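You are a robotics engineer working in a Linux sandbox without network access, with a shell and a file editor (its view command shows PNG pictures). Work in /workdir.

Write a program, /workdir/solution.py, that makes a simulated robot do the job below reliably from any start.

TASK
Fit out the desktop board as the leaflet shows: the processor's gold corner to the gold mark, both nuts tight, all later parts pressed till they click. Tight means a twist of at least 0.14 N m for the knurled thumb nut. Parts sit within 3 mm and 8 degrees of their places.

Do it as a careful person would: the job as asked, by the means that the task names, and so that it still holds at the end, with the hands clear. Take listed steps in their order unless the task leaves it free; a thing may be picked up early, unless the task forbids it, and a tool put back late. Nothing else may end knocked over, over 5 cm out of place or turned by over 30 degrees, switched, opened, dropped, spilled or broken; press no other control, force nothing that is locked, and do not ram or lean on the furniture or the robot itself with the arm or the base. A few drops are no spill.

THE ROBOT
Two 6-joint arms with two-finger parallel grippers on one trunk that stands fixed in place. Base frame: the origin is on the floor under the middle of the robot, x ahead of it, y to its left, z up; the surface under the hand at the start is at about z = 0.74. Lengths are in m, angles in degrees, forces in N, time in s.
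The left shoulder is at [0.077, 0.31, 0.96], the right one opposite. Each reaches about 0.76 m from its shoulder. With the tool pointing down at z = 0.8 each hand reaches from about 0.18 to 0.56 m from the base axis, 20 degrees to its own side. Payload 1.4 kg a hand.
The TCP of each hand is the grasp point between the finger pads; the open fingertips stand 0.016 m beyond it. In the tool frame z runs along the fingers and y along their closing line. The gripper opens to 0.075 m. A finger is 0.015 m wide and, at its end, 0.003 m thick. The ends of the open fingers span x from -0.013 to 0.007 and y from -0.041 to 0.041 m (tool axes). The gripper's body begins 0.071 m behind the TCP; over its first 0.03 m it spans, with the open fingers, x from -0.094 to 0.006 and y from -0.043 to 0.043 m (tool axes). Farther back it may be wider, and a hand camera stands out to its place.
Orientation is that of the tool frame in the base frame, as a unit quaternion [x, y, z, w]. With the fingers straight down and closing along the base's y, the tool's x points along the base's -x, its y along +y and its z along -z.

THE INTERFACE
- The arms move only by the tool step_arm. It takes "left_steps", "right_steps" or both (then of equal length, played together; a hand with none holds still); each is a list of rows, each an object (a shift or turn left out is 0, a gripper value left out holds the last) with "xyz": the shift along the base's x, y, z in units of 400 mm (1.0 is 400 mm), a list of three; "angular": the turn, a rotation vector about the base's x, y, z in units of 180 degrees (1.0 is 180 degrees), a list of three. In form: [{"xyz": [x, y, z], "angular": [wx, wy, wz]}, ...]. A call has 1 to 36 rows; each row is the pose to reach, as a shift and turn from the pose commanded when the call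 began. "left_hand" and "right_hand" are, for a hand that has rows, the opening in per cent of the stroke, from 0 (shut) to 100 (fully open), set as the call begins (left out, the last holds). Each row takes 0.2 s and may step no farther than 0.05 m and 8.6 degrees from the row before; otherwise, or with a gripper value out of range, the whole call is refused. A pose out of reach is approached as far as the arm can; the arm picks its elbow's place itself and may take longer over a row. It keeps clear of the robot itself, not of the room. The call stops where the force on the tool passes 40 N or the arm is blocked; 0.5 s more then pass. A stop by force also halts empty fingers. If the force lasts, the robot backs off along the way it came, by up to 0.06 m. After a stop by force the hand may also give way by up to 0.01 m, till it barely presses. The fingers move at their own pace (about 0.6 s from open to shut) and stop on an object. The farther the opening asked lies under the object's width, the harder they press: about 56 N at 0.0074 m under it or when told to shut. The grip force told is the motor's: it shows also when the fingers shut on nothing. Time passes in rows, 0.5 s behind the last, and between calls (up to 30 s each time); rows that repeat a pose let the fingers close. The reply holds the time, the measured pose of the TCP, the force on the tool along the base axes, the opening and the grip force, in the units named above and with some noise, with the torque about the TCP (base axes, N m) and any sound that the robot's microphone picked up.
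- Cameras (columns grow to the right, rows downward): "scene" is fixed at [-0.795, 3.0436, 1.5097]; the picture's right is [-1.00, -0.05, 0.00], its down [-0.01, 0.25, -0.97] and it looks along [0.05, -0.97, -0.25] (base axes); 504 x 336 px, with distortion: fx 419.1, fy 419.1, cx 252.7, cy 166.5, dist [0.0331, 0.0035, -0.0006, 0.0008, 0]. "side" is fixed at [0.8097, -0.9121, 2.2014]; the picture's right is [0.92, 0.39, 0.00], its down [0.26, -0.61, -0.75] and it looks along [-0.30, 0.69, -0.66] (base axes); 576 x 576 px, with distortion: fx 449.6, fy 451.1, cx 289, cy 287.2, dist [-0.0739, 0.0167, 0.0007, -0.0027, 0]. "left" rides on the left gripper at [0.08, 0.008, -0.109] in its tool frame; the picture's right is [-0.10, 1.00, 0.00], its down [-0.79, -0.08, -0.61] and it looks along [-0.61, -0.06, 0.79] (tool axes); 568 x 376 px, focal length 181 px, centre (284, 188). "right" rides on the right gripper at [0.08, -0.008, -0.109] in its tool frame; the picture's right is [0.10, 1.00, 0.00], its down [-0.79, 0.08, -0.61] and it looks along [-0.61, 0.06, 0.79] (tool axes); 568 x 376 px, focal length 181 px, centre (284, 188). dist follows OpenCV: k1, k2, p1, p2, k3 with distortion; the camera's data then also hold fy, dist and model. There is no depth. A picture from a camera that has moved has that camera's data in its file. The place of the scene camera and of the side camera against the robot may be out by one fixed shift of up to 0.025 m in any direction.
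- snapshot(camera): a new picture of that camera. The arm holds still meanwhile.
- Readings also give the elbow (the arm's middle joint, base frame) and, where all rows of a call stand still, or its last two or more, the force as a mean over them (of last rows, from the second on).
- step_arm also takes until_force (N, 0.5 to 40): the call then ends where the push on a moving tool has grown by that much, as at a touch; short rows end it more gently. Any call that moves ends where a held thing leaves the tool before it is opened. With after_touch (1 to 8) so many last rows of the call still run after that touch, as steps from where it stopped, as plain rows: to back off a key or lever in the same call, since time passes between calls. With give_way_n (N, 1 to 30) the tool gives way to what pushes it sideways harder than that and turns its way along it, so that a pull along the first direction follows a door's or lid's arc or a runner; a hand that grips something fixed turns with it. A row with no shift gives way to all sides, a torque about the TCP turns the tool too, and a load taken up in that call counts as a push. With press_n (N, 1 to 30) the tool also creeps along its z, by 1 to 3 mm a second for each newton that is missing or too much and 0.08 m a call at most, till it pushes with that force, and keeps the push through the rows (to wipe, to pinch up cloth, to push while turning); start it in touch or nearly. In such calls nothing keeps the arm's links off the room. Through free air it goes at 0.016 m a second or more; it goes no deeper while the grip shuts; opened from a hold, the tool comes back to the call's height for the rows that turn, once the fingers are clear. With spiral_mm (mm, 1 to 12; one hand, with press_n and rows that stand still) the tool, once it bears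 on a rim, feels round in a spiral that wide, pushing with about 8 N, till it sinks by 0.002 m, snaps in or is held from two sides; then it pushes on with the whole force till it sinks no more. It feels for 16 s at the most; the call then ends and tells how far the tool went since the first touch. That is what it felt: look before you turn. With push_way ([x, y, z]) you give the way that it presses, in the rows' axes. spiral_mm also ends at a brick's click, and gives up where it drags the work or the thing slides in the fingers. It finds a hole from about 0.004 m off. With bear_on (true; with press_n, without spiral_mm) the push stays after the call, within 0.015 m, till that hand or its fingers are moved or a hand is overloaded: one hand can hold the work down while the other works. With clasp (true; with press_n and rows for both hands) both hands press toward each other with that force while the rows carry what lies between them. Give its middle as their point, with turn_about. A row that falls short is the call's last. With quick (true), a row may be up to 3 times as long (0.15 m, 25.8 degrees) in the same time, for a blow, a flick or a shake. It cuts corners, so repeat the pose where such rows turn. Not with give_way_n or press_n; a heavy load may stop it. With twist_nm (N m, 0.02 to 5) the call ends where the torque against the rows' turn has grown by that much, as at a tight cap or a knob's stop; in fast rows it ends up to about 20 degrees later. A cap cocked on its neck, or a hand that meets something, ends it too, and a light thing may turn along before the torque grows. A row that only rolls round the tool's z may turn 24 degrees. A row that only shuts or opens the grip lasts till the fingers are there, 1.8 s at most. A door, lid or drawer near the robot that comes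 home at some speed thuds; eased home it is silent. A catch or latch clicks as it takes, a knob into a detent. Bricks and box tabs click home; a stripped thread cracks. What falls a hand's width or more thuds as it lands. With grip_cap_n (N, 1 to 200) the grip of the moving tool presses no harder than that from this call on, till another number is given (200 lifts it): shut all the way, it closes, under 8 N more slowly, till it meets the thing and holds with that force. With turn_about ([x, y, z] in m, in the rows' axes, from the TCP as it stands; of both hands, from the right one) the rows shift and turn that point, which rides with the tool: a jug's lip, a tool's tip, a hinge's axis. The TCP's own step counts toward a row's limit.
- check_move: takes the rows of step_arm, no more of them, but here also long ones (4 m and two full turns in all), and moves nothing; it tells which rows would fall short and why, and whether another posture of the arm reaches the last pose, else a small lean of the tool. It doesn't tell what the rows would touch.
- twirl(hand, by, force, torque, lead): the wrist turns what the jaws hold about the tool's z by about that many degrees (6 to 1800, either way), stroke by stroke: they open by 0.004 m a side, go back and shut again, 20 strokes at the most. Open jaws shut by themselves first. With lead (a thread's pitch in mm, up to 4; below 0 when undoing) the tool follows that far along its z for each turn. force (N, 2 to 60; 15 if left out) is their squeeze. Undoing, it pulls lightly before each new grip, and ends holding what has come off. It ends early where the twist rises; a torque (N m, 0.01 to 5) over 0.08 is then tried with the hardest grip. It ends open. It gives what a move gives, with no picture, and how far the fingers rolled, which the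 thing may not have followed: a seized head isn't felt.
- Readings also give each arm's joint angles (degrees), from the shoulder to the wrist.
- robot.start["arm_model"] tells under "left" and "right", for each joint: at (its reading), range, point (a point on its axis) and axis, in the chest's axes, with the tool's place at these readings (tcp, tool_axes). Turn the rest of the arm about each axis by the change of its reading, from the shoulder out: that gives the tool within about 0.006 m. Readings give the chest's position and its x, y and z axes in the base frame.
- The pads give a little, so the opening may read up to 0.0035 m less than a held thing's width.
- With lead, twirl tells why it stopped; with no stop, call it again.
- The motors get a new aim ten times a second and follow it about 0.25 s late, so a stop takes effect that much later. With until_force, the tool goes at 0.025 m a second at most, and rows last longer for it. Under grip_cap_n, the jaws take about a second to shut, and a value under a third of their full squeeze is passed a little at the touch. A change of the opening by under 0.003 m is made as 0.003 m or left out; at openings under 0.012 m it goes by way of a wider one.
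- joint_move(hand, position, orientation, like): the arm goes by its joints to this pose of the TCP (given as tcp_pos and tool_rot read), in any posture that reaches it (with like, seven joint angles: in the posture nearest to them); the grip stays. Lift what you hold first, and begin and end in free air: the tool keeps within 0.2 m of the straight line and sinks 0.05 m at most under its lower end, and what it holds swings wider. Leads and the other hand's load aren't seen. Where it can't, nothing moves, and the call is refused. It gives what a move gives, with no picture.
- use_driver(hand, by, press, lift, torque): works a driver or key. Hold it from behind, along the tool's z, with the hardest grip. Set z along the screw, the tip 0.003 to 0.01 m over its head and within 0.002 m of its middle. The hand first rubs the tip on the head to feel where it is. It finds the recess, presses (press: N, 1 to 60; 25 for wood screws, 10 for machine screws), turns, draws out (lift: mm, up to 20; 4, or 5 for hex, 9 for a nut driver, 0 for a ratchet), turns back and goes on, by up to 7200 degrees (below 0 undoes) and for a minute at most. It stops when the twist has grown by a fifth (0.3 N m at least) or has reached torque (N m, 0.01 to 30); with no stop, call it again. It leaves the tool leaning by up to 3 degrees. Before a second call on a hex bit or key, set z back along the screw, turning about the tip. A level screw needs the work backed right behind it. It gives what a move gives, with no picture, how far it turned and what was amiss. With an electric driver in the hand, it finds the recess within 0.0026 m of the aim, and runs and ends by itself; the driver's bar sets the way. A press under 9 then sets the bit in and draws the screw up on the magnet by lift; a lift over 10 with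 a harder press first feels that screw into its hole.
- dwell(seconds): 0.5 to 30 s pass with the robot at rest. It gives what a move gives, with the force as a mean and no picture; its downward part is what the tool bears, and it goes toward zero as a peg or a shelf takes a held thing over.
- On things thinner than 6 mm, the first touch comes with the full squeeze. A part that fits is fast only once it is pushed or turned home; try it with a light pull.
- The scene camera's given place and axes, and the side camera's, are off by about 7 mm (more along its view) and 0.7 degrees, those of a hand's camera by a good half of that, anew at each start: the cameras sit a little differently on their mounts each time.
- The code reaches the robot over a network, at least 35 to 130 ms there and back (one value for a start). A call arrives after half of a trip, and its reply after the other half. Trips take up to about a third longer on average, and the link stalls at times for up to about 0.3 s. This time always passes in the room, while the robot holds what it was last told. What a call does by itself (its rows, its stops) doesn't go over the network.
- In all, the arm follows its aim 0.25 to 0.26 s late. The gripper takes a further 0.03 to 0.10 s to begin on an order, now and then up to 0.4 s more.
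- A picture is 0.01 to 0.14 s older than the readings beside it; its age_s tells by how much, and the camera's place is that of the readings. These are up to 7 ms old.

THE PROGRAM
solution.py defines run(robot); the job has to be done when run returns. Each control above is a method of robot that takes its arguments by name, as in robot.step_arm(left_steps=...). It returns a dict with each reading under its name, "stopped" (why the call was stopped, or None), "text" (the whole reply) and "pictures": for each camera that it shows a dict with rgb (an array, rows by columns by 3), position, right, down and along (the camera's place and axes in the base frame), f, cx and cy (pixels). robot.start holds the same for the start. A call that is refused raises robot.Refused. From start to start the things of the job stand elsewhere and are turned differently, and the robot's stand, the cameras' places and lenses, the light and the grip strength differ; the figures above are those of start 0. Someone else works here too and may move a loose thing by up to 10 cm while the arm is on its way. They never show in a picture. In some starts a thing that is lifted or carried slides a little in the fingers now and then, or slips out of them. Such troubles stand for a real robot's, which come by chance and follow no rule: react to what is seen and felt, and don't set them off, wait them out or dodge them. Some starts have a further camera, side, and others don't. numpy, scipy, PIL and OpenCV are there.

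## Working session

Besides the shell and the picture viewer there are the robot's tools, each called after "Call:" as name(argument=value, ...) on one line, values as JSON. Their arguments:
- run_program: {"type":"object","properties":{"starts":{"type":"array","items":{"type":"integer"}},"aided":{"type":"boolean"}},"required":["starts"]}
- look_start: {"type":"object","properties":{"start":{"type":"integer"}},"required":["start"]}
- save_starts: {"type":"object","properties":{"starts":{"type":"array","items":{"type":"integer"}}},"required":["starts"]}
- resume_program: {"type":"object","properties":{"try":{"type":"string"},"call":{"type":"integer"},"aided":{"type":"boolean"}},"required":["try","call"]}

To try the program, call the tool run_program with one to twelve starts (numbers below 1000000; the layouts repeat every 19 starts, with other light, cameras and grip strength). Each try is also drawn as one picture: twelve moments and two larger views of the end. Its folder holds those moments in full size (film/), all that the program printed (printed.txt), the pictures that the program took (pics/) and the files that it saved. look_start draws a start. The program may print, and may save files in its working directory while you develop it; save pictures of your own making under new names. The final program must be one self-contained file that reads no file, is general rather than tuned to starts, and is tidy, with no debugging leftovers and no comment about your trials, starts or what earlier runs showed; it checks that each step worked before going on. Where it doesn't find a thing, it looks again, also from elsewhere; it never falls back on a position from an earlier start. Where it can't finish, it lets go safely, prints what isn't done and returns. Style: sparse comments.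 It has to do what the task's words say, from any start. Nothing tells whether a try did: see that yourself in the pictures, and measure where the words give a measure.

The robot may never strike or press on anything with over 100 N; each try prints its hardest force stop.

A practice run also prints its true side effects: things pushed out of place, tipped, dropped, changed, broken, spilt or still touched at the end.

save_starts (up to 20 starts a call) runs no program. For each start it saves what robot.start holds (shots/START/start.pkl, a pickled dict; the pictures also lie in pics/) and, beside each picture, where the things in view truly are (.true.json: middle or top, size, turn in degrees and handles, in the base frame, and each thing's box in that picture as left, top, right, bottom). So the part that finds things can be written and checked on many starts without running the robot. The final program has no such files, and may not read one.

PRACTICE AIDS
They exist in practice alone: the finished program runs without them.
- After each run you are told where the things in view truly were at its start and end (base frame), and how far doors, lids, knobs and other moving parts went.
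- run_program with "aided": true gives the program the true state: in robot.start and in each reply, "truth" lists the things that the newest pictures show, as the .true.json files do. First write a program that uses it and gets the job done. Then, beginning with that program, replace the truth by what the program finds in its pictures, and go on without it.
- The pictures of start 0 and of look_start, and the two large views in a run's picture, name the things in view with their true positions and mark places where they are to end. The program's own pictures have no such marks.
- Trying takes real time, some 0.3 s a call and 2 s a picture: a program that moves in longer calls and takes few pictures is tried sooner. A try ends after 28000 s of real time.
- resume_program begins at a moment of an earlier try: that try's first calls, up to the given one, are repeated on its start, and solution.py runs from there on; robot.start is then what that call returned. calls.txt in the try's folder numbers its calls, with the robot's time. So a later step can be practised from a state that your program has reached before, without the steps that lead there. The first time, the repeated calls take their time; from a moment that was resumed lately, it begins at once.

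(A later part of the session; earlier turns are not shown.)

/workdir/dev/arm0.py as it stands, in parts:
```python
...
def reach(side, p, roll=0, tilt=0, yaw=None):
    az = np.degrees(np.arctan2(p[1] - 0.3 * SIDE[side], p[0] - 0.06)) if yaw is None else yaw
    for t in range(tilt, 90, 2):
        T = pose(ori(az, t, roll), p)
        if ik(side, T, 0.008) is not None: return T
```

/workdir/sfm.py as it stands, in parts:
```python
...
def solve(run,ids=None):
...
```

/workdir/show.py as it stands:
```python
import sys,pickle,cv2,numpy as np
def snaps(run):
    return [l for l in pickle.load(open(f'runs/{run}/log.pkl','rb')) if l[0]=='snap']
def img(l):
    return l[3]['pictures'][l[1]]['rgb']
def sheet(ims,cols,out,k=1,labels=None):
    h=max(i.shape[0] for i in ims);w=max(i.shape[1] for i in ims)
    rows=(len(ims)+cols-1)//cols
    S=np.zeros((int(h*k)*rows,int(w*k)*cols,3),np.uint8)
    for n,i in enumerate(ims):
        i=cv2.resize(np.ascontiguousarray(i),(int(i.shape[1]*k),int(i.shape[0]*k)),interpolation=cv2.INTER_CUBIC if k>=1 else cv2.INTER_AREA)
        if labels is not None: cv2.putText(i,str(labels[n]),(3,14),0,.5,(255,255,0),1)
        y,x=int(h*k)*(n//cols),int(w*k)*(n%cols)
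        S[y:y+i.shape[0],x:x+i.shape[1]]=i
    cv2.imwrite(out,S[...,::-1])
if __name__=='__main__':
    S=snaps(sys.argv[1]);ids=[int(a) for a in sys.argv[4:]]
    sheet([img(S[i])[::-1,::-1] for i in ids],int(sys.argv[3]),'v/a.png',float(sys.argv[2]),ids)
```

View /workdir/v/a.png

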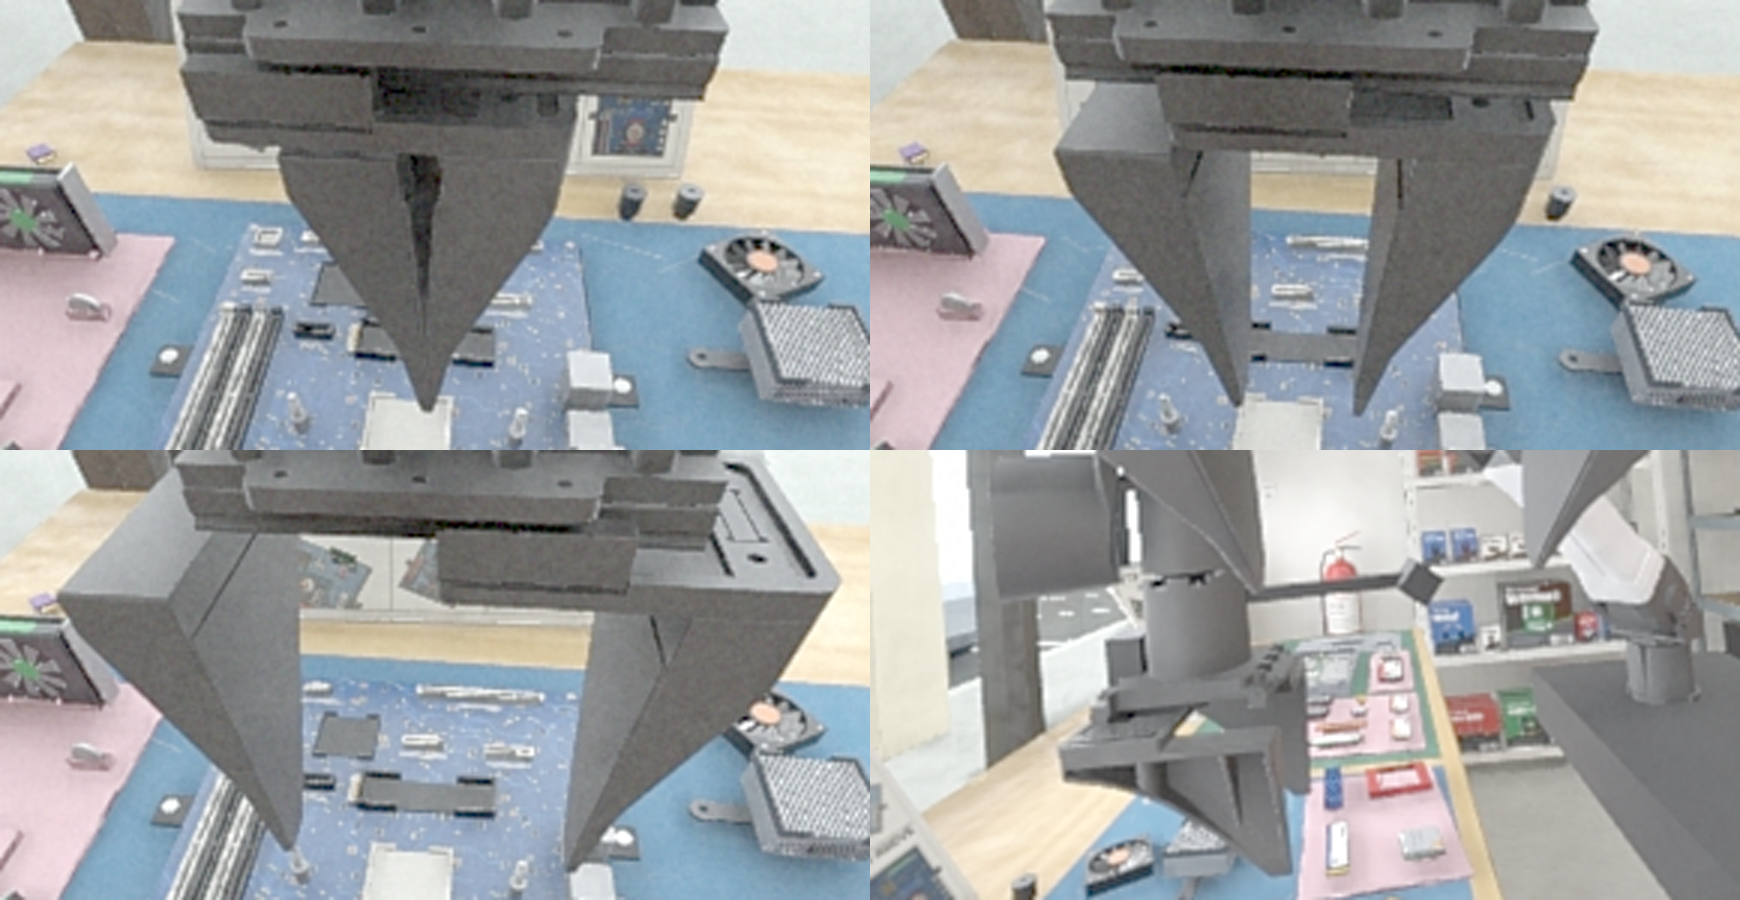

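```bash
cd /workdir; mkdir -p src tools; cat > src/a_geom.py <<'E'
"""Fits out the desktop board with two arms, guided by the two hand cameras."""
import itertools
import re

import cv2
import numpy as np
from scipy.spatial.transform import Rotation

MM = 1e-3
DEG = np.pi / 180
SIDE = {'left': 1, 'right': -1}
OTHER = {'left': 'right', 'right': 'left'}
X, Y, Z = np.eye(3)


# ---------------------------------------------------------------- geometry

def turn(axis, angle):
    """Rotation matrices about a coordinate axis, for one angle or an array of them."""
    c, s = np.cos(angle), np.sin(angle)
    R = np.zeros(np.shape(angle) + (3, 3))
    i, j = (axis + 1) % 3, (axis + 2) % 3
    R[..., axis, axis], R[..., i, i], R[..., j, j], R[..., j, i], R[..., i, j] = 1, c, c, s, -s
    return R


def rx(angle):
    return turn(0, angle)


def ry(angle):
    return turn(1, angle)


def rz(angle):
    return turn(2, angle)


def pose(R=np.eye(3), p=(0, 0, 0)):
    T = np.zeros(np.broadcast_shapes(np.shape(R)[:-2], np.shape(p)[:-1]) + (4, 4))
    T[..., :3, :3], T[..., :3, 3], T[..., 3, 3] = R, p, 1
    return T


def inv(T):
    R = np.swapaxes(T[..., :3, :3], -1, -2)
    return pose(R, -(R @ T[..., :3, 3:])[..., 0])


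def apply(T, points):
    return points @ np.swapaxes(T[..., :3, :3], -1, -2) + T[..., None, :3, 3].reshape(
        T.shape[:-2] + (1,) * (np.ndim(points) > 1) + (3,))


def rotvec(R):
    return Rotation.from_matrix(R).as_rotvec()


def rotmat(w):
    return Rotation.from_rotvec(w).as_matrix()


def moved(T, step):
    """T shifted by step[:3] and turned by step[3:] about its own origin, in the outer axes."""
    return pose(rotmat(step[3:]) @ T[:3, :3], T[:3, 3] + step[:3])


def shifted(T, shift):
    return pose(T[..., :3, :3], T[..., :3, 3] + shift)


def difference(A, B):
    """The step for which moved(B, step) is A."""
    return np.r_[A[:3, 3] - B[:3, 3], rotvec(A[:3, :3] @ B[:3, :3].T)]


def norm(v):
    return np.linalg.norm(v, axis=-1)


def spread(shift, angle):
    """A diagonal pose covariance from standard deviations in mm and degrees."""
    return np.diag(np.r_[np.ones(3) * shift * MM, np.ones(3) * angle * DEG] ** 2)


# ---------------------------------------------------------------- arm kinematics

TOOL = np.array([[0., 0, 1], [0, 1, 0], [-1, 0, 0]])
AXES = (2, 1, 1, 1, 2, 0)
LINKS = np.array([(0.02, 0, 0), (0, 0, 0.264), (0.245, 0, 0.06), (0.074, 0, 0), (0, 0, 0), (0.1663, 0, -0.044)])
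LOW = np.array([-140, -88, -76.2, -88, -88, -118]) * DEG
HIGH = np.array([140, 118, 85, 88, 88, 118]) * DEG


def shoulder(side):
    return np.array([0.06, 0.3 * SIDE[side], 0.96])


def chain(side, q):
    """Tool pose, joint origins and joint axes, for one set of joint angles or an array of them."""
    p, R, origins, axes = shoulder(side) + 0 * q[..., :3], np.eye(3), [], []
    for j in range(6):
        R = R @ turn(AXES[j], q[..., j])
        origins.append(p)
        axes.append(R[..., AXES[j]])
        p = p + R @ LINKS[j]
    return pose(R @ TOOL, p), np.stack(origins, -2), np.stack(axes, -2)


def fk(side, q):
    return chain(side, q)[0]


def jacobian(side, q, point=None):
    T, origins, axes = chain(side, q)
    return np.vstack([np.cross(axes, (T[:3, 3] if point is None else point) - origins).T, axes.T])


def ik(side, T):
    """Joint angles and their least distance from a limit, which is negative out of reach."""
    R = T[..., :3, :3] @ TOOL.T
    w = T[..., :3, 3] - R @ LINKS[5] - shoulder(side)
    base = np.arctan2(w[..., 1], w[..., 0])
    R = rz(-base) @ R
    pitch = np.arctan2(-R[..., 2, 0], R[..., 0, 0])
    x = np.hypot(w[..., 0], w[..., 1]) - LINKS[0, 0] - LINKS[3, 0] * np.cos(pitch)
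    z = w[..., 2] + LINKS[3, 0] * np.sin(pitch)
    a, b = norm(LINKS[1]), norm(LINKS[2])
    cosine = (x * x + z * z - a * a - b * b) / (2 * a * b)
    bend = np.arccos(np.clip(cosine, -1, 1))
    upper = np.arctan2(x, z) - np.arctan2(b * np.sin(bend), a + b * np.cos(bend))
    elbow = bend - np.arctan2(LINKS[2, 0], LINKS[2, 2])
    q = np.stack([base, upper, elbow, pitch - upper - elbow, np.arcsin(np.clip(R[..., 1, 0], -1, 1)),
                  np.arctan2(-R[..., 1, 2], R[..., 1, 1])], -1)
    room = np.minimum(q - LOW, HIGH - q)
    room[..., 2] = np.minimum(0.4 * bend + np.minimum(1 - cosine, 0), HIGH[2] - elbow)
    return q, room.min(-1)


def pointing(yaw=0.0, tilt=0.0, roll=0.0):
    """Tool axes: fingers down, leaned by tilt toward the heading yaw, and rolled."""
    return rz(yaw) @ ry(-tilt) @ np.diag([-1., 1, -1]) @ rz(roll)


def weight_torque(side, q):
    T, origins, axes = chain(side, q)
    centres = np.array([origins[1:3].mean(0), origins[2:4].mean(0), 0.3 * origins[3] + 0.7 * origins[4],
                        apply(T, np.array([-0.044, 0, -0.15])), apply(T, np.array([-0.035, 0, -0.09]))])
    weights = -9.81 * np.array([1.4, 1.0, 0.45, 0.4, 0.65])[:, None] * Z
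    return np.array([axes[j] @ np.cross(centres - origins[j], weights)[max(0, j - 1):].sum(0) for j in range(6)])

E
cat > src/b_render.py <<'E'

# ---------------------------------------------------------------- solids and their pictures

WIDTH, HEIGHT, FOCAL = 568, 376, 181.0
CENTRE = np.array([283.5, 187.5])


class Solid:
    """A convex body: a polygon drawn out along an axis. Lengths are given in mm."""

    def __init__(self, outline, axis, span, colour, hard=True):
        outline = np.array(outline, float) * MM
        i, j = (axis + 1) % 3, (axis + 2) % 3
        edges = np.roll(outline, -1, 0) - outline
        out = np.c_[edges[:, 1], -edges[:, 0]] / norm(edges)[:, None]
        out *= np.sign(out[0] @ (outline[0] - outline.mean(0)))
        low, high = sorted(np.array(span) * MM)
        self.normals = np.zeros((len(out) + 2, 3))
        self.normals[:-2, [i, j]], self.normals[-2:, axis] = out, (-1, 1)
        self.offsets = np.r_[(out * outline).sum(1), -low, high]
        self.corners = np.zeros((2 * len(out), 3))
        self.corners[:, [i, j]], self.corners[:, axis] = np.tile(outline, (2, 1)), np.repeat([low, high], len(out))
        self.colour, self.hard = colour, hard


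def span(extent):
    return (-extent / 2, extent / 2) if np.isscalar(extent) else tuple(extent)


def box(x, y, z, colour, at=(0, 0), hard=True):
    """Each extent is a pair of bounds, or one size about the middle."""
    (x0, x1), (y0, y1) = np.add(span(x), at[0]), np.add(span(y), at[1])
    return Solid([(x0, y0), (x1, y0), (x1, y1), (x0, y1)], 2, span(z), colour, hard)


def disc(at, diameter, extent, colour, axis=2, hard=True, sides=12):
    angles = (np.arange(sides) + 0.5) * 2 * np.pi / sides
    outline = np.add(at, 1.015 * diameter / 2 * np.c_[np.cos(angles), np.sin(angles)])
    return Solid(outline, axis, span(extent), colour, hard)


class Model:
    def __init__(self, solids):
        self.solids = solids
        self.normals = np.vstack([s.normals for s in solids])
        self.offsets = np.concatenate([s.offsets for s in solids])
        self.colours = np.vstack([np.tile(s.colour, (len(s.offsets), 1)) for s in solids]).astype(np.float32)
        self.ends = np.cumsum([0] + [len(s.offsets) for s in solids])
        self.bounds = np.array([(s.corners.min(0), s.corners.max(0)) for s in solids])
        self.boxes = np.array([list(itertools.product(*b.T)) for b in self.bounds])
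        self.low, self.high = self.bounds[:, 0].min(0), self.bounds[:, 1].max(0)
        self.middle = (self.low + self.high) / 2
        self.corners = np.vstack([s.corners for s in solids])


def project(camera, points):
    local = (points - camera[:3, 3]) @ camera[:3, :3]
    return local[..., :2] / np.maximum(local[..., 2:], 0.004) * FOCAL + CENTRE


def rays(camera, pixels):
    return np.concatenate([(pixels - CENTRE) / FOCAL, np.ones_like(pixels[..., :1])], -1) @ camera[:3, :3].T


def window(camera, points, margin):
    pixels = project(camera, points)
    low = np.clip(pixels.min(0) - margin, 0, (WIDTH, HEIGHT)).astype(int)
    high = np.clip(pixels.max(0) + margin + 1, 0, (WIDTH, HEIGHT)).astype(int)
    return (*low, *high)


def shade(normals):
    return 0.66 + 0.34 * normals[:, 2:]


def render(things, camera, frame, zoom=2):
    """Colour, inverse depth, thing and face of each subpixel. things: (model, pose) pairs."""
    u0, v0, u1, v1 = frame
    size = np.array([u1 - u0, v1 - v0]) * zoom
    us, vs = [((start + (np.arange(n) + 0.5) / zoom - 0.5 - c) / FOCAL).astype(np.float32)
              for start, n, c in zip((u0, v0), size, CENTRE)]
    near = np.zeros(size[::-1], np.float32)
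    face = np.zeros(size[::-1], np.int32)
    colours, owners = [np.zeros((1, 3))], [-1]
    for index, (model, T) in enumerate(things):
        M = inv(camera) @ T
        normals = model.normals @ M[:3, :3].T
        offsets = model.offsets + normals @ M[:3, 3]
        planes = (normals / np.where(abs(offsets) < 1e-7, 1e-7, offsets)[:, None]).astype(np.float32)
        corners = model.boxes @ M[:3, :3].T + M[:3, 3]
        pixels = (project(np.eye(4), corners) - (u0, v0) + 0.5) * zoom
        lows, highs = np.clip(pixels.min(1), 0, size).astype(int), np.clip(pixels.max(1) + 1, 0, size).astype(int)
        for k in np.flatnonzero((highs > lows).all(1) & (corners[..., 2].max(1) > 0.004)):
            (a, b), (c, d) = lows[k], highs[k]
            ids = np.arange(model.ends[k], model.ends[k + 1])
            front = offsets[ids] <= -1e-7
            if not front.any():
                continue
            P = planes[ids, :, None, None]
            w = (P[:, 0] * us[a:c] + P[:, 2]) + P[:, 1] * vs[b:d, None]
            entry = w[front].min(0)
            hit = (entry > w[~front].max(0)) & (entry > near[b:d, a:c])
            np.copyto(near[b:d, a:c], entry, where=hit)
            for n in np.flatnonzero(front):
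                np.copyto(face[b:d, a:c], ids[n] + len(owners), where=hit & (w[n] == entry))
        colours.append(model.colours * shade(model.normals @ T[:3, :3].T))
        owners += [index] * len(offsets)
    return np.vstack(colours).astype(np.float32)[face], near, np.array(owners)[face], face


def shrink(image, zoom):
    return cv2.resize(image.astype(np.float32), (image.shape[1] // zoom, image.shape[0] // zoom),
                      interpolation=cv2.INTER_AREA)


def blur(image, sigma):
    return cv2.GaussianBlur(image, (0, 0), sigma)

E
cat > tools/base.py <<'E'
import sys,os,glob,pickle,time
os.chdir('/workdir');sys.path.insert(0,'/workdir')
for _f in sorted(glob.glob('src/[a-y]_*.py')): exec(compile(open(_f).read(),_f,'exec'))
from show import snaps,img,sheet
np.set_printoptions(precision=2,suppress=True,linewidth=170)
def gam(im,g=.6): return (255*np.clip(im/255,0,1)**g).astype(np.uint8)
def load8():
    ids,C=pickle.load(open('poses8.pkl','rb'));S=snaps('004_start8');return [img(S[i]) for i in ids],C
def outline(im,things,C,frame,k=5,g=.6,col=(255,255,0)):
    u0,v0,u1,v1=frame
    o=cv2.resize(gam(im[v0:v1,u0:u1],g),None,fx=k,fy=k,interpolation=cv2.INTER_CUBIC)
    if things:
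        c,n,ow,f=render(things,C,frame,k)
        e=np.zeros(f.shape,bool);e[1:]|=abs(c[1:]-c[:-1]).max(2)>3;e[:,1:]|=abs(c[:,1:]-c[:,:-1]).max(2)>3
        o[e]=(o[e]*.45+np.array(col)*.55).astype(np.uint8)
    return o[::-1,::-1]
E
cat > tools/mfit.py <<'E'
# offline photometric model fit with free face colours
exec(open('/workdir/tools/base.py').read())
from scipy.sparse import csr_matrix
GM=np.full((376,568),255,np.uint8);cv2.fillPoly(GM,[np.array([[228,158],[250,158],[250,250],[320,250],[320,158],[342,158],[428,255],[400,375],[170,375],[142,255]])],0)
def pick(ims,Cs,pts,n,sep=10,mask=GM):
    sc=[]
    for i,c in enumerate(Cs):
        z=(pts-c[:3,3])@c[:3,2];uv=project(c,pts).astype(int)
        if z.min()<.02 or (uv<4).any() or (uv>=[564,372]).any() or (mask is not None and not mask[uv[:,1],uv[:,0]].all()): continue
        d=pts.mean(0)-c[:3,3];sc.append((z.mean()**1.5/norm(d)**.5,i,d/norm(d)))
    out=[]
    for s,i,d in sorted(sc,key=lambda a:a[0]):
        if all(d@e<np.cos(sep*DEG) for _,e in out): out.append((i,d))
    return [i for i,_ in out[:n]]
def synth(things,C,frame,real,Zm=5,sig=.6):
    c,n,ow,f=render(things,C,frame,Zm)
    bgm=shrink(ow<0,Zm)
    if bgm.max()>0:
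        m=(cv2.erode(bgm,np.ones((3,3)))>.99).astype(np.float32)+1e-6
        bg=blur(real*m[...,None],2)/blur(m,2)[...,None]
    else: bg=0*real
    # colour per (nominal shaded colour) class, by least squares
    key=(c.round()@np.array([1,256,65536.])).astype(int);u,lab=np.unique(key,return_inverse=True);lab=lab.reshape(key.shape)
    A=np.stack([blur(shrink(lab==k,Zm),sig).ravel() for k in range(len(u)) if u[k]>0],1)
    nom=np.array([[k%256,k//256%256,k//65536] for k in u if k>0],float)
    B=blur(bgm,sig)[...,None]*bg
    y=(real-B).reshape(-1,3)
    col=nom+np.linalg.solve(A.T@A+.3*np.eye(A.shape[1]),A.T@(y-A@nom))
    return (A@col).reshape(real.shape)+B,nom,col,A.sum(0)
def mfit(build,p,views,free=None,iters=8,step=.15,prior=3,margin=4,Zm=5,verbose=True):
    # build(p)-> things ; views: (image,C,extra things)
    p=dict(p);free=free or list(p);p0=np.array([p[k] for k in free],float)
    th=build(p)
    pts=apply(th[0][1],th[0][0].corners)
    fr=[window(v[1],pts,margin) for v in views]
    real=[v[0][f[1]:f[3],f[0]:f[2]].astype(np.float32) for v,f in zip(views,fr)]
    def res(p):
        th=build(p)
        return np.concatenate([((synth(th+list(v[2:]),v[1],f,r,Zm)[0]-r)/np.sqrt(blur(r,2).mean(2,keepdims=True)+20)).ravel() for v,f,r in zip(views,fr,real)])
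    for it in range(iters):
        r=res(p);sc=1.5*np.median(abs(r))*2+.1;w=1/np.sqrt(1+(r/sc/1.5)**2)
        h=step*(2 if it<2 else 1)
        J=np.stack([(res({**p,k:p[k]+h})-res({**p,k:p[k]-h}))/(2*h) for k in free],1)*w[:,None]/sc/3
        x=np.array([p[k] for k in free]);H=J.T@J+np.eye(len(free))/prior**2
        d=-np.linalg.solve(H,J.T@(r*w)/sc/3+(x-p0)/prior**2)*1.5
        d*=min(1,1.2/abs(d).max())
        for k,a in zip(free,d): p[k]+=a
        if abs(d).max()<.02: break
    sd=np.sqrt(np.diag(np.linalg.inv(H)))
    if verbose: print(' '.join(f'{k}={p[k]:.2f}'+(f'(±{s:.1f})' if s>.15 else '') for k,s in zip(free,sd)),'| it',it,'rms %.2f'%r.std(),flush=True)
    return p,fr
def showfit(th,views,fr,n=4,size=300):
    out=[]
    for v,f in list(zip(views,fr))[:n]:
        k=max(2,int(size/max(f[2]-f[0],f[3]-f[1])))
        o=outline(v[0],th+list(v[2:]),v[1],f,k);c=np.zeros((size,size,3),np.uint8);o=o[:size,:size];c[:o.shape[0],:o.shape[1]]=o;out.append(c)
    return out+[np.zeros((size,size,3),np.uint8)]*(n-len(out))
E
cat > t13.py <<'E'
exec(open('tools/mfit.py').read())
ims,C=load8()
B=pose(rz(-1.8*DEG),(0.510,-0.043,0.75035));C=np.array([inv(B)@c for c in C])
W=(170,170,165);K=(45,45,47);D=(25,25,25)
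def pocket(p,col):
    ix,iy,t,g=p['ix']/2,p['iy']/2,p['t'],p['g']/2;at=(p['x'],p['y']);z=(0,p['h'])
    s=[box(2*ix,2*iy,(0,p['f']),np.add(col,8),at)]
    for a in(1,-1):
        s.append(box(2*ix+2*t,(a*iy,a*(iy+t)),z,col,at))
        for b in(1,-1): s.append(box((a*ix,a*(ix+t)),(b*g,b*iy),z,col,at))
    return s
def slot(p,col):
    at=(p['x'],p['y']);return [box(p['ox'],p['oy'],(0,p['h']),col,at),box(p['ix'],p['iy'],(0,p['h']+.03),D,at)]
jobs={'socket':(pocket,W,dict(x=-48,y=-14,ix=41,iy=41,t=3,g=19,h=6,f=3)),
'chip':(pocket,K,dict(x=58.5,y=39,ix=37,iy=37,t=2,g=20,h=7,f=2)),
'm2':(pocket,K,dict(x=13,y=-19,ix=23,iy=81,t=2,g=36,h=10,f=2)),
'long1':(pocket,K,dict(x=-109.5,y=19,ix=15,iy=57,t=2,g=26,h=6,f=2)),
'long2':(pocket,K,dict(x=-109.5,y=-47,ix=15,iy=57,t=2,g=26,h=6,f=2)),
'wire':(slot,W,dict(x=56,y=-13,ox=8,oy=25,ix=2.6,iy=21,h=8)),
'net':(slot,W,dict(x=52,y=-69,ox=8,oy=31,ix=2.6,iy=27,h=8)),
'start':(slot,W,dict(x=60,y=99,ox=8,oy=19,ix=2.6,iy=15,h=8)),
'sec':(slot,W,dict(x=103,y=66,ox=8,oy=19,ix=2.6,iy=15,h=8)),
'pcie':(slot,W,dict(x=106,y=-48,ox=8,oy=90,ix=2.6,iy=85,h=9)),
'buzz':(slot,W,dict(x=103,y=103,ox=17,oy=17,ix=13,iy=13,h=6)),
'cell':(slot,K,dict(x=18,y=51,ox=8,oy=24,ix=4,iy=20,h=8)),
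}
out=[]
for name in sys.argv[1:]:
    fn,col,p=jobs[name]
    build=lambda p:[(Model(fn(p,col)),np.eye(4))]
    ids=pick(ims,C,build(p)[0][0].corners,8)
    views=[(ims[i],C[i]) for i in ids];print(name,ids,end=' ')
    p,fr=mfit(build,p,views,Zm=4)
    out+=showfit(build(p),views,fr,5)
sheet(out,5,'v/a.png')
E
time python3 t13.py socket chip m2 long1
```

```text
socket [47, 12, 17, 51, 6, 31, 5, 15] x=-48.24 y=-14.27 ix=40.36 iy=40.13 t=2.97 g=19.91 h=5.67 f=3.06 | it 7 rms 1.14
chip [46, 21, 11, 52, 43, 36, 47, 28] x=61.67 y=38.57 ix=36.56 iy=36.57 t=1.85 g=20.48 h=3.99 f=1.43 | it 7 rms 1.08
m2 [46, 22, 52, 12, 6, 42, 30] x=13.69 y=-19.47 ix=22.68 iy=79.95 t=1.87 g=34.45 h=9.02 f=1.82 | it 5 rms 1.63
long1 [48, 23, 50, 13, 5, 41, 16, 24] x=-109.07 y=18.83 ix=14.30 iy=56.68 t=1.80 g=26.60(±0.2) h=3.83 f=0.98 | it 7 rms 1.38
real	0m24.390s
user	0m27.158s
sys	0m0.400s
```

View /workdir/v/a.png

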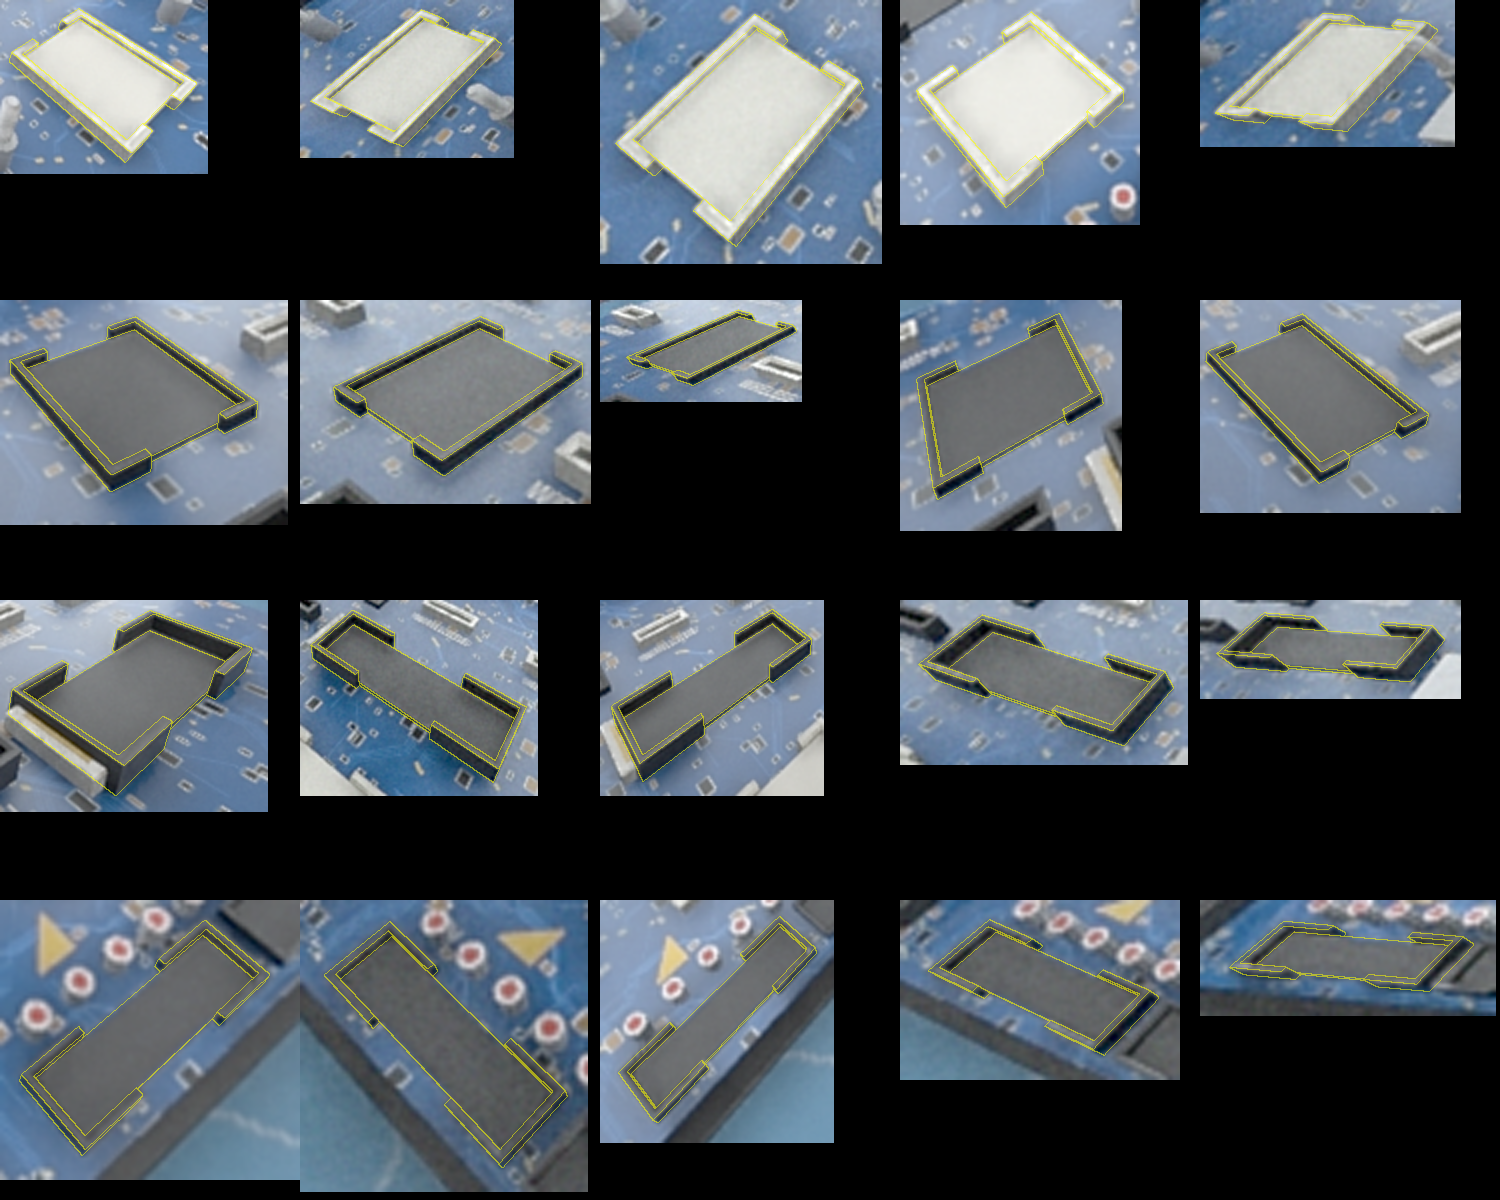

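```bash
cd /workdir; python3 - <<'E'
s=open('t13.py').read()
s=s.replace("out=[]\n","""def dimm(p,col):
    s=[]
    for k,c in enumerate((W,K,W,K)):
        at=(p['x'],p['y']-k*p['d'])
        s+=[box(p['L'],p['w'],(0,p['h']),c,at),box((-p['l']/2,p['k']-.8),p['i'],(0,p['h']+.03),D,at),box((p['k']+.8,p['l']/2),p['i'],(0,p['h']+.03),D,at)]
        for a in(1,-1): s.append(box((a*p['L']/2,a*(p['L']/2+p['e'])),p['w'],(0,p['H']),np.add(c,3),at))
    return s
def stud(p,col):
    at=(p['x'],p['y']);return [disc(at,p['D'],(0,p['h']),col),disc(at,p['d'],(0,p['H']),np.add(col,9))]
def io(p,col):
    return [box(p['a'],p['b'],(0,p['h']),col,(p['x'],p['y']))]
def pcb(p,col):
    at=(p['x'],p['y']);s=[box(p['a'],p['b'],(-p['t'],0),col,at),box(p['A'],p['B'],(-14,-p['u']),K,at)]
    s+=[box(p['c'],p['e'],(-14,-p['v']),np.add(K,2),at)]
    R=rz(p['yaw']/120)
    for q in s: q.normals=q.normals@R.T;q.corners=q.corners@R.T
    return s
G=(130,133,138)
jobs.update(dimm=(dimm,W,dict(x=-42,y=106,d=10,L=137,w=7,h=7,l=134,k=8,i=2.4,e=5,H=11)),
stud1=(stud,G,dict(x=-48,y=40,D=8,h=9,d=5,H=22)),stud2=(stud,G,dict(x=-48,y=-68,D=8,h=9,d=5,H=22)),
io1=(io,G,dict(x=-18,y=-109,a=22,b=22,h=22)),io2=(io,G,dict(x=-46,y=-109,a=22,b=22,h=14)),io3=(io,G,dict(x=-72,y=-109,a=20,b=22,h=22)),io4=(io,G,dict(x=-97,y=-109,a=20,b=22,h=16)),
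pcb=(pcb,(40,70,130),dict(x=-2,y=0,a=243,b=243,t=2,A=256,B=256,u=8,c=20,e=290,v=10,yaw=0)))
out=[]
""").replace("ids=pick(ims,C,build(p)[0][0].corners,8)","ids=pick(ims,C,build(p)[0][0].corners,8,mask=GM if name!='pcb' else None)").replace("out+=showfit(build(p),views,fr,5)","out+=showfit(build(p),views,fr,3,200)").replace("sheet(out,5","sheet(out,9")
open('t13.py','w').write(s)
E
time python3 t13.py long2 wire net start sec pcie buzz cell dimm stud1 stud2 io1 io2 io3 io4
```

```text
long2 [23, 51, 13, 16, 48, 5, 38, 30] x=-109.24 y=-47.13 ix=14.65 iy=56.93 t=1.51 g=26.60(±0.2) h=3.43 f=1.08 | it 7 rms 1.40
wire [53, 21, 11, 18, 46, 36, 52, 22] x=57.49 y=-13.44 ox=6.88 oy=27.30 ix=2.76 iy=22.05(±0.2) h=5.94 | it 7 rms 1.54
net [18, 53, 11, 22, 46, 24, 17, 52] x=53.49 y=-69.31 ox=7.14 oy=31.39 ix=3.29 iy=27.32(±0.2) h=6.13 | it 7 rms 1.45
start [46, 52, 43, 33, 11, 6, 42, 28] x=61.77 y=98.59 ox=7.41 oy=19.50 ix=3.61 iy=14.82 h=6.14 | it 7 rms 1.54
sec [44, 20, 52, 46, 43, 27, 22, 5] x=103.82 y=66.40 ox=7.26 oy=19.49 ix=4.15 iy=15.98 h=6.16 | it 7 rms 1.52
pcie [45, 10, 21, 53, 18] x=106.89 y=-48.27 ox=7.19 oy=86.68 ix=3.12 iy=86.62 h=6.61 | it 7 rms 1.32
buzz [20, 52, 46, 43, 33, 21, 28, 39] x=103.80 y=102.50 ox=16.85 oy=16.77 ix=13.17(±0.2) iy=13.23(±0.2) h=4.29 | it 7 rms 1.69
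cell [46, 21, 43, 52, 36, 47, 50, 28] x=17.75 y=50.72 ox=8.05 oy=24.20 ix=4.18 iy=20.41 h=8.43 | it 5 rms 1.40
dimm [17, 41, 31] x=-42.18 y=106.77 d=9.96 L=137.80 w=8.07 h=6.01 l=133.28(±0.3) k=9.04(±0.2) i=1.53 e=5.08 H=10.48 | it 7 rms 1.55
stud1 [47, 22, 51, 12, 37, 48, 23, 31] x=-47.06 y=39.55 D=4.13(±0.2) h=7.32(±0.3) d=3.60 H=21.16(±0.2) | it 7 rms 1.37
stud2 [7, 52, 12, 17, 23, 47, 6, 24] x=-46.83 y=-68.22 D=6.75(±0.2) h=8.29(±0.2) d=3.30(±0.2) H=19.96(±0.3) | it 7 rms 1.47
io1 [23, 17, 7, 12, 24, 52, 47, 6] x=-18.30 y=-108.70 a=16.55(±0.2) b=18.55 h=24.00 | it 7 rms 1.82
io2 [17, 23, 7, 12, 52, 24, 47, 16] x=-46.19 y=-110.15 a=21.58 b=22.06 h=15.48 | it 4 rms 1.73
io3 [12, 23, 52, 47, 24, 6, 16, 5] x=-70.95 y=-108.60 a=15.20 b=15.92 h=21.00 | it 7 rms 1.91
io4 [52, 47, 24, 6, 16, 13, 51, 5] x=-95.84 y=-107.84 a=15.96 b=16.96 h=15.09 | it 7 rms 1.80
real	0m43.472s
user	0m45.371s
sys	0m0.752s
```

View /workdir/v/a.png

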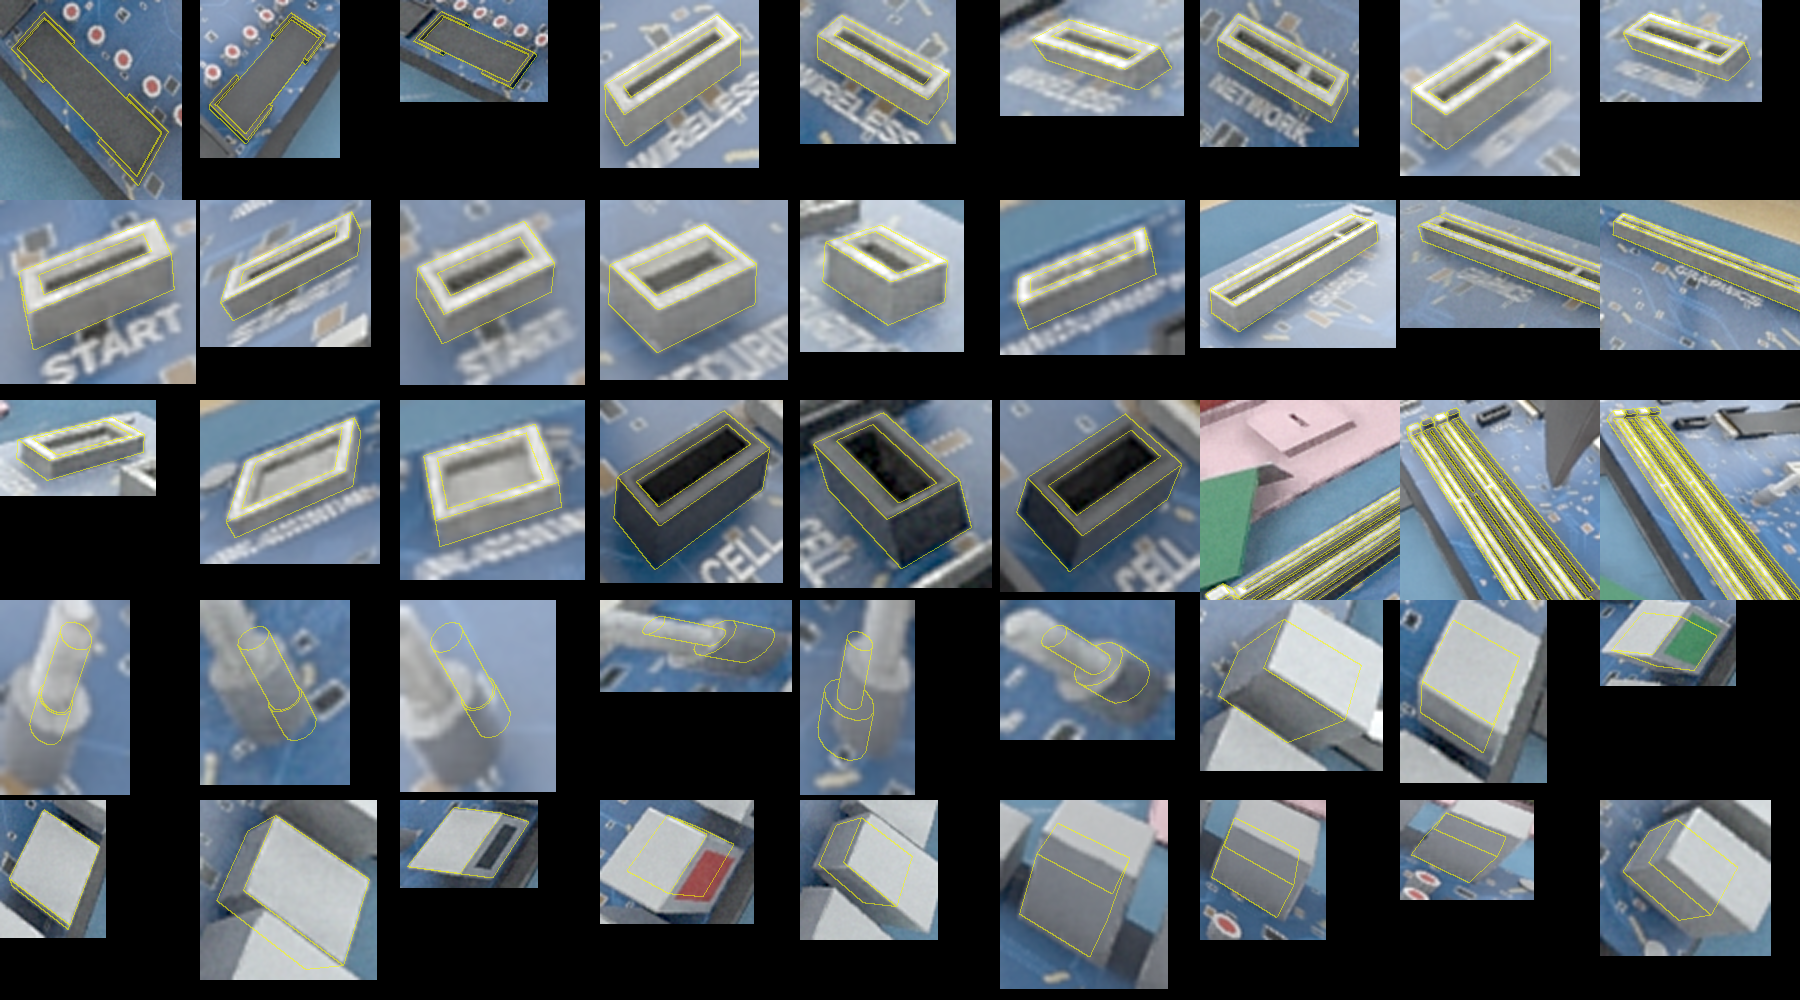

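```bash
cd /workdir; python3 - <<'E'
s=open('t13.py').read()
s=s.replace("out=[]\n","""def io4(p,col):
    return [box(p['a'],p['b'],(0,p['h%d'%k]),col,(p['x%d'%k],p['y'])) for k in range(4)]
def caps(p,col):
    return [s for k in range(10) for s in(disc((p['x'],p['y']-k*p['d']),p['D'],(0,p['h']),col),disc((p['x'],p['y']-k*p['d']),p['r'],(0,p['h']+.03),(150,50,50)))]
jobs.update(stud1=(stud,G,dict(x=-48,y=40,D=9,h=11,d=5,H=27)),stud2=(stud,G,dict(x=-48.4,y=-68,D=9,h=11,d=5,H=27)),
io=(io4,G,dict(y=-110,a=22,b=22,x0=-20,x1=-46,x2=-72,x3=-96,h0=30,h1=15.5,h2=26,h3=22)),
caps=(caps,G,dict(x=-93.5,y=38,d=13,D=6.5,h=6,r=3.5)))
jobs['pcie'][2].update(oy=91,iy=86,h=6.2);jobs['wire'][2].update(oy=27.5,iy=22.5,h=6)
out=[]
""").replace("p,fr=mfit(build,p,views,Zm=4)","p,fr=mfit(build,p,views[:3 if name=='pcb' else 8],Zm=3 if name=='pcb' else 4,margin=8,iters=12)").replace("3,200","3,300").replace("sheet(out,9","sheet(out,6")
open('t13.py','w').write(s)
E
time python3 t13.py stud1 stud2 io caps pcie pcb
```

```text
stud1 [47, 22, 51, 12, 37, 48, 23, 31] x=-47.04 y=40.21 D=3.49(±0.2) h=9.32(±0.2) d=2.86 H=27.30(±0.2) | it 11 rms 1.37
stud2 [52, 12, 17, 23, 47, 6, 24, 16] x=-47.59 y=-69.38 D=5.10 h=8.90(±0.2) d=2.11 H=29.01(±0.2) | it 11 rms 1.36
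io [52, 24, 6, 39] y=-110.05 a=17.88 b=22.21 x0=-19.43 x1=-44.96 x2=-72.15 x3=-96.23 h0=27.46 h1=15.42 h2=29.45 h3=25.38 | it 11 rms 1.35
caps [42, 51, 23, 13, 48, 16, 5, 50] x=-93.73 y=38.71 d=12.98 D=6.10 h=6.82 r=4.34 | it 4 rms 1.16
pcie [45, 10, 21, 53, 18, 46] x=106.91 y=-49.25 ox=5.90 oy=89.58 ix=2.41 iy=85.24(±0.2) h=6.09 | it 11 rms 1.25
pcb [24, 13, 16, 49, 41, 15, 14] x=-2.62 y=-4.83 a=238.78 b=234.07 t=4.57(±0.4) A=251.06 B=243.87 u=13.43 c=16.03 e=289.25(±0.2) v=13.57 yaw=-0.35 | it 11 rms 2.93
real	1m28.570s
user	2m14.296s
sys	0m7.711s
```

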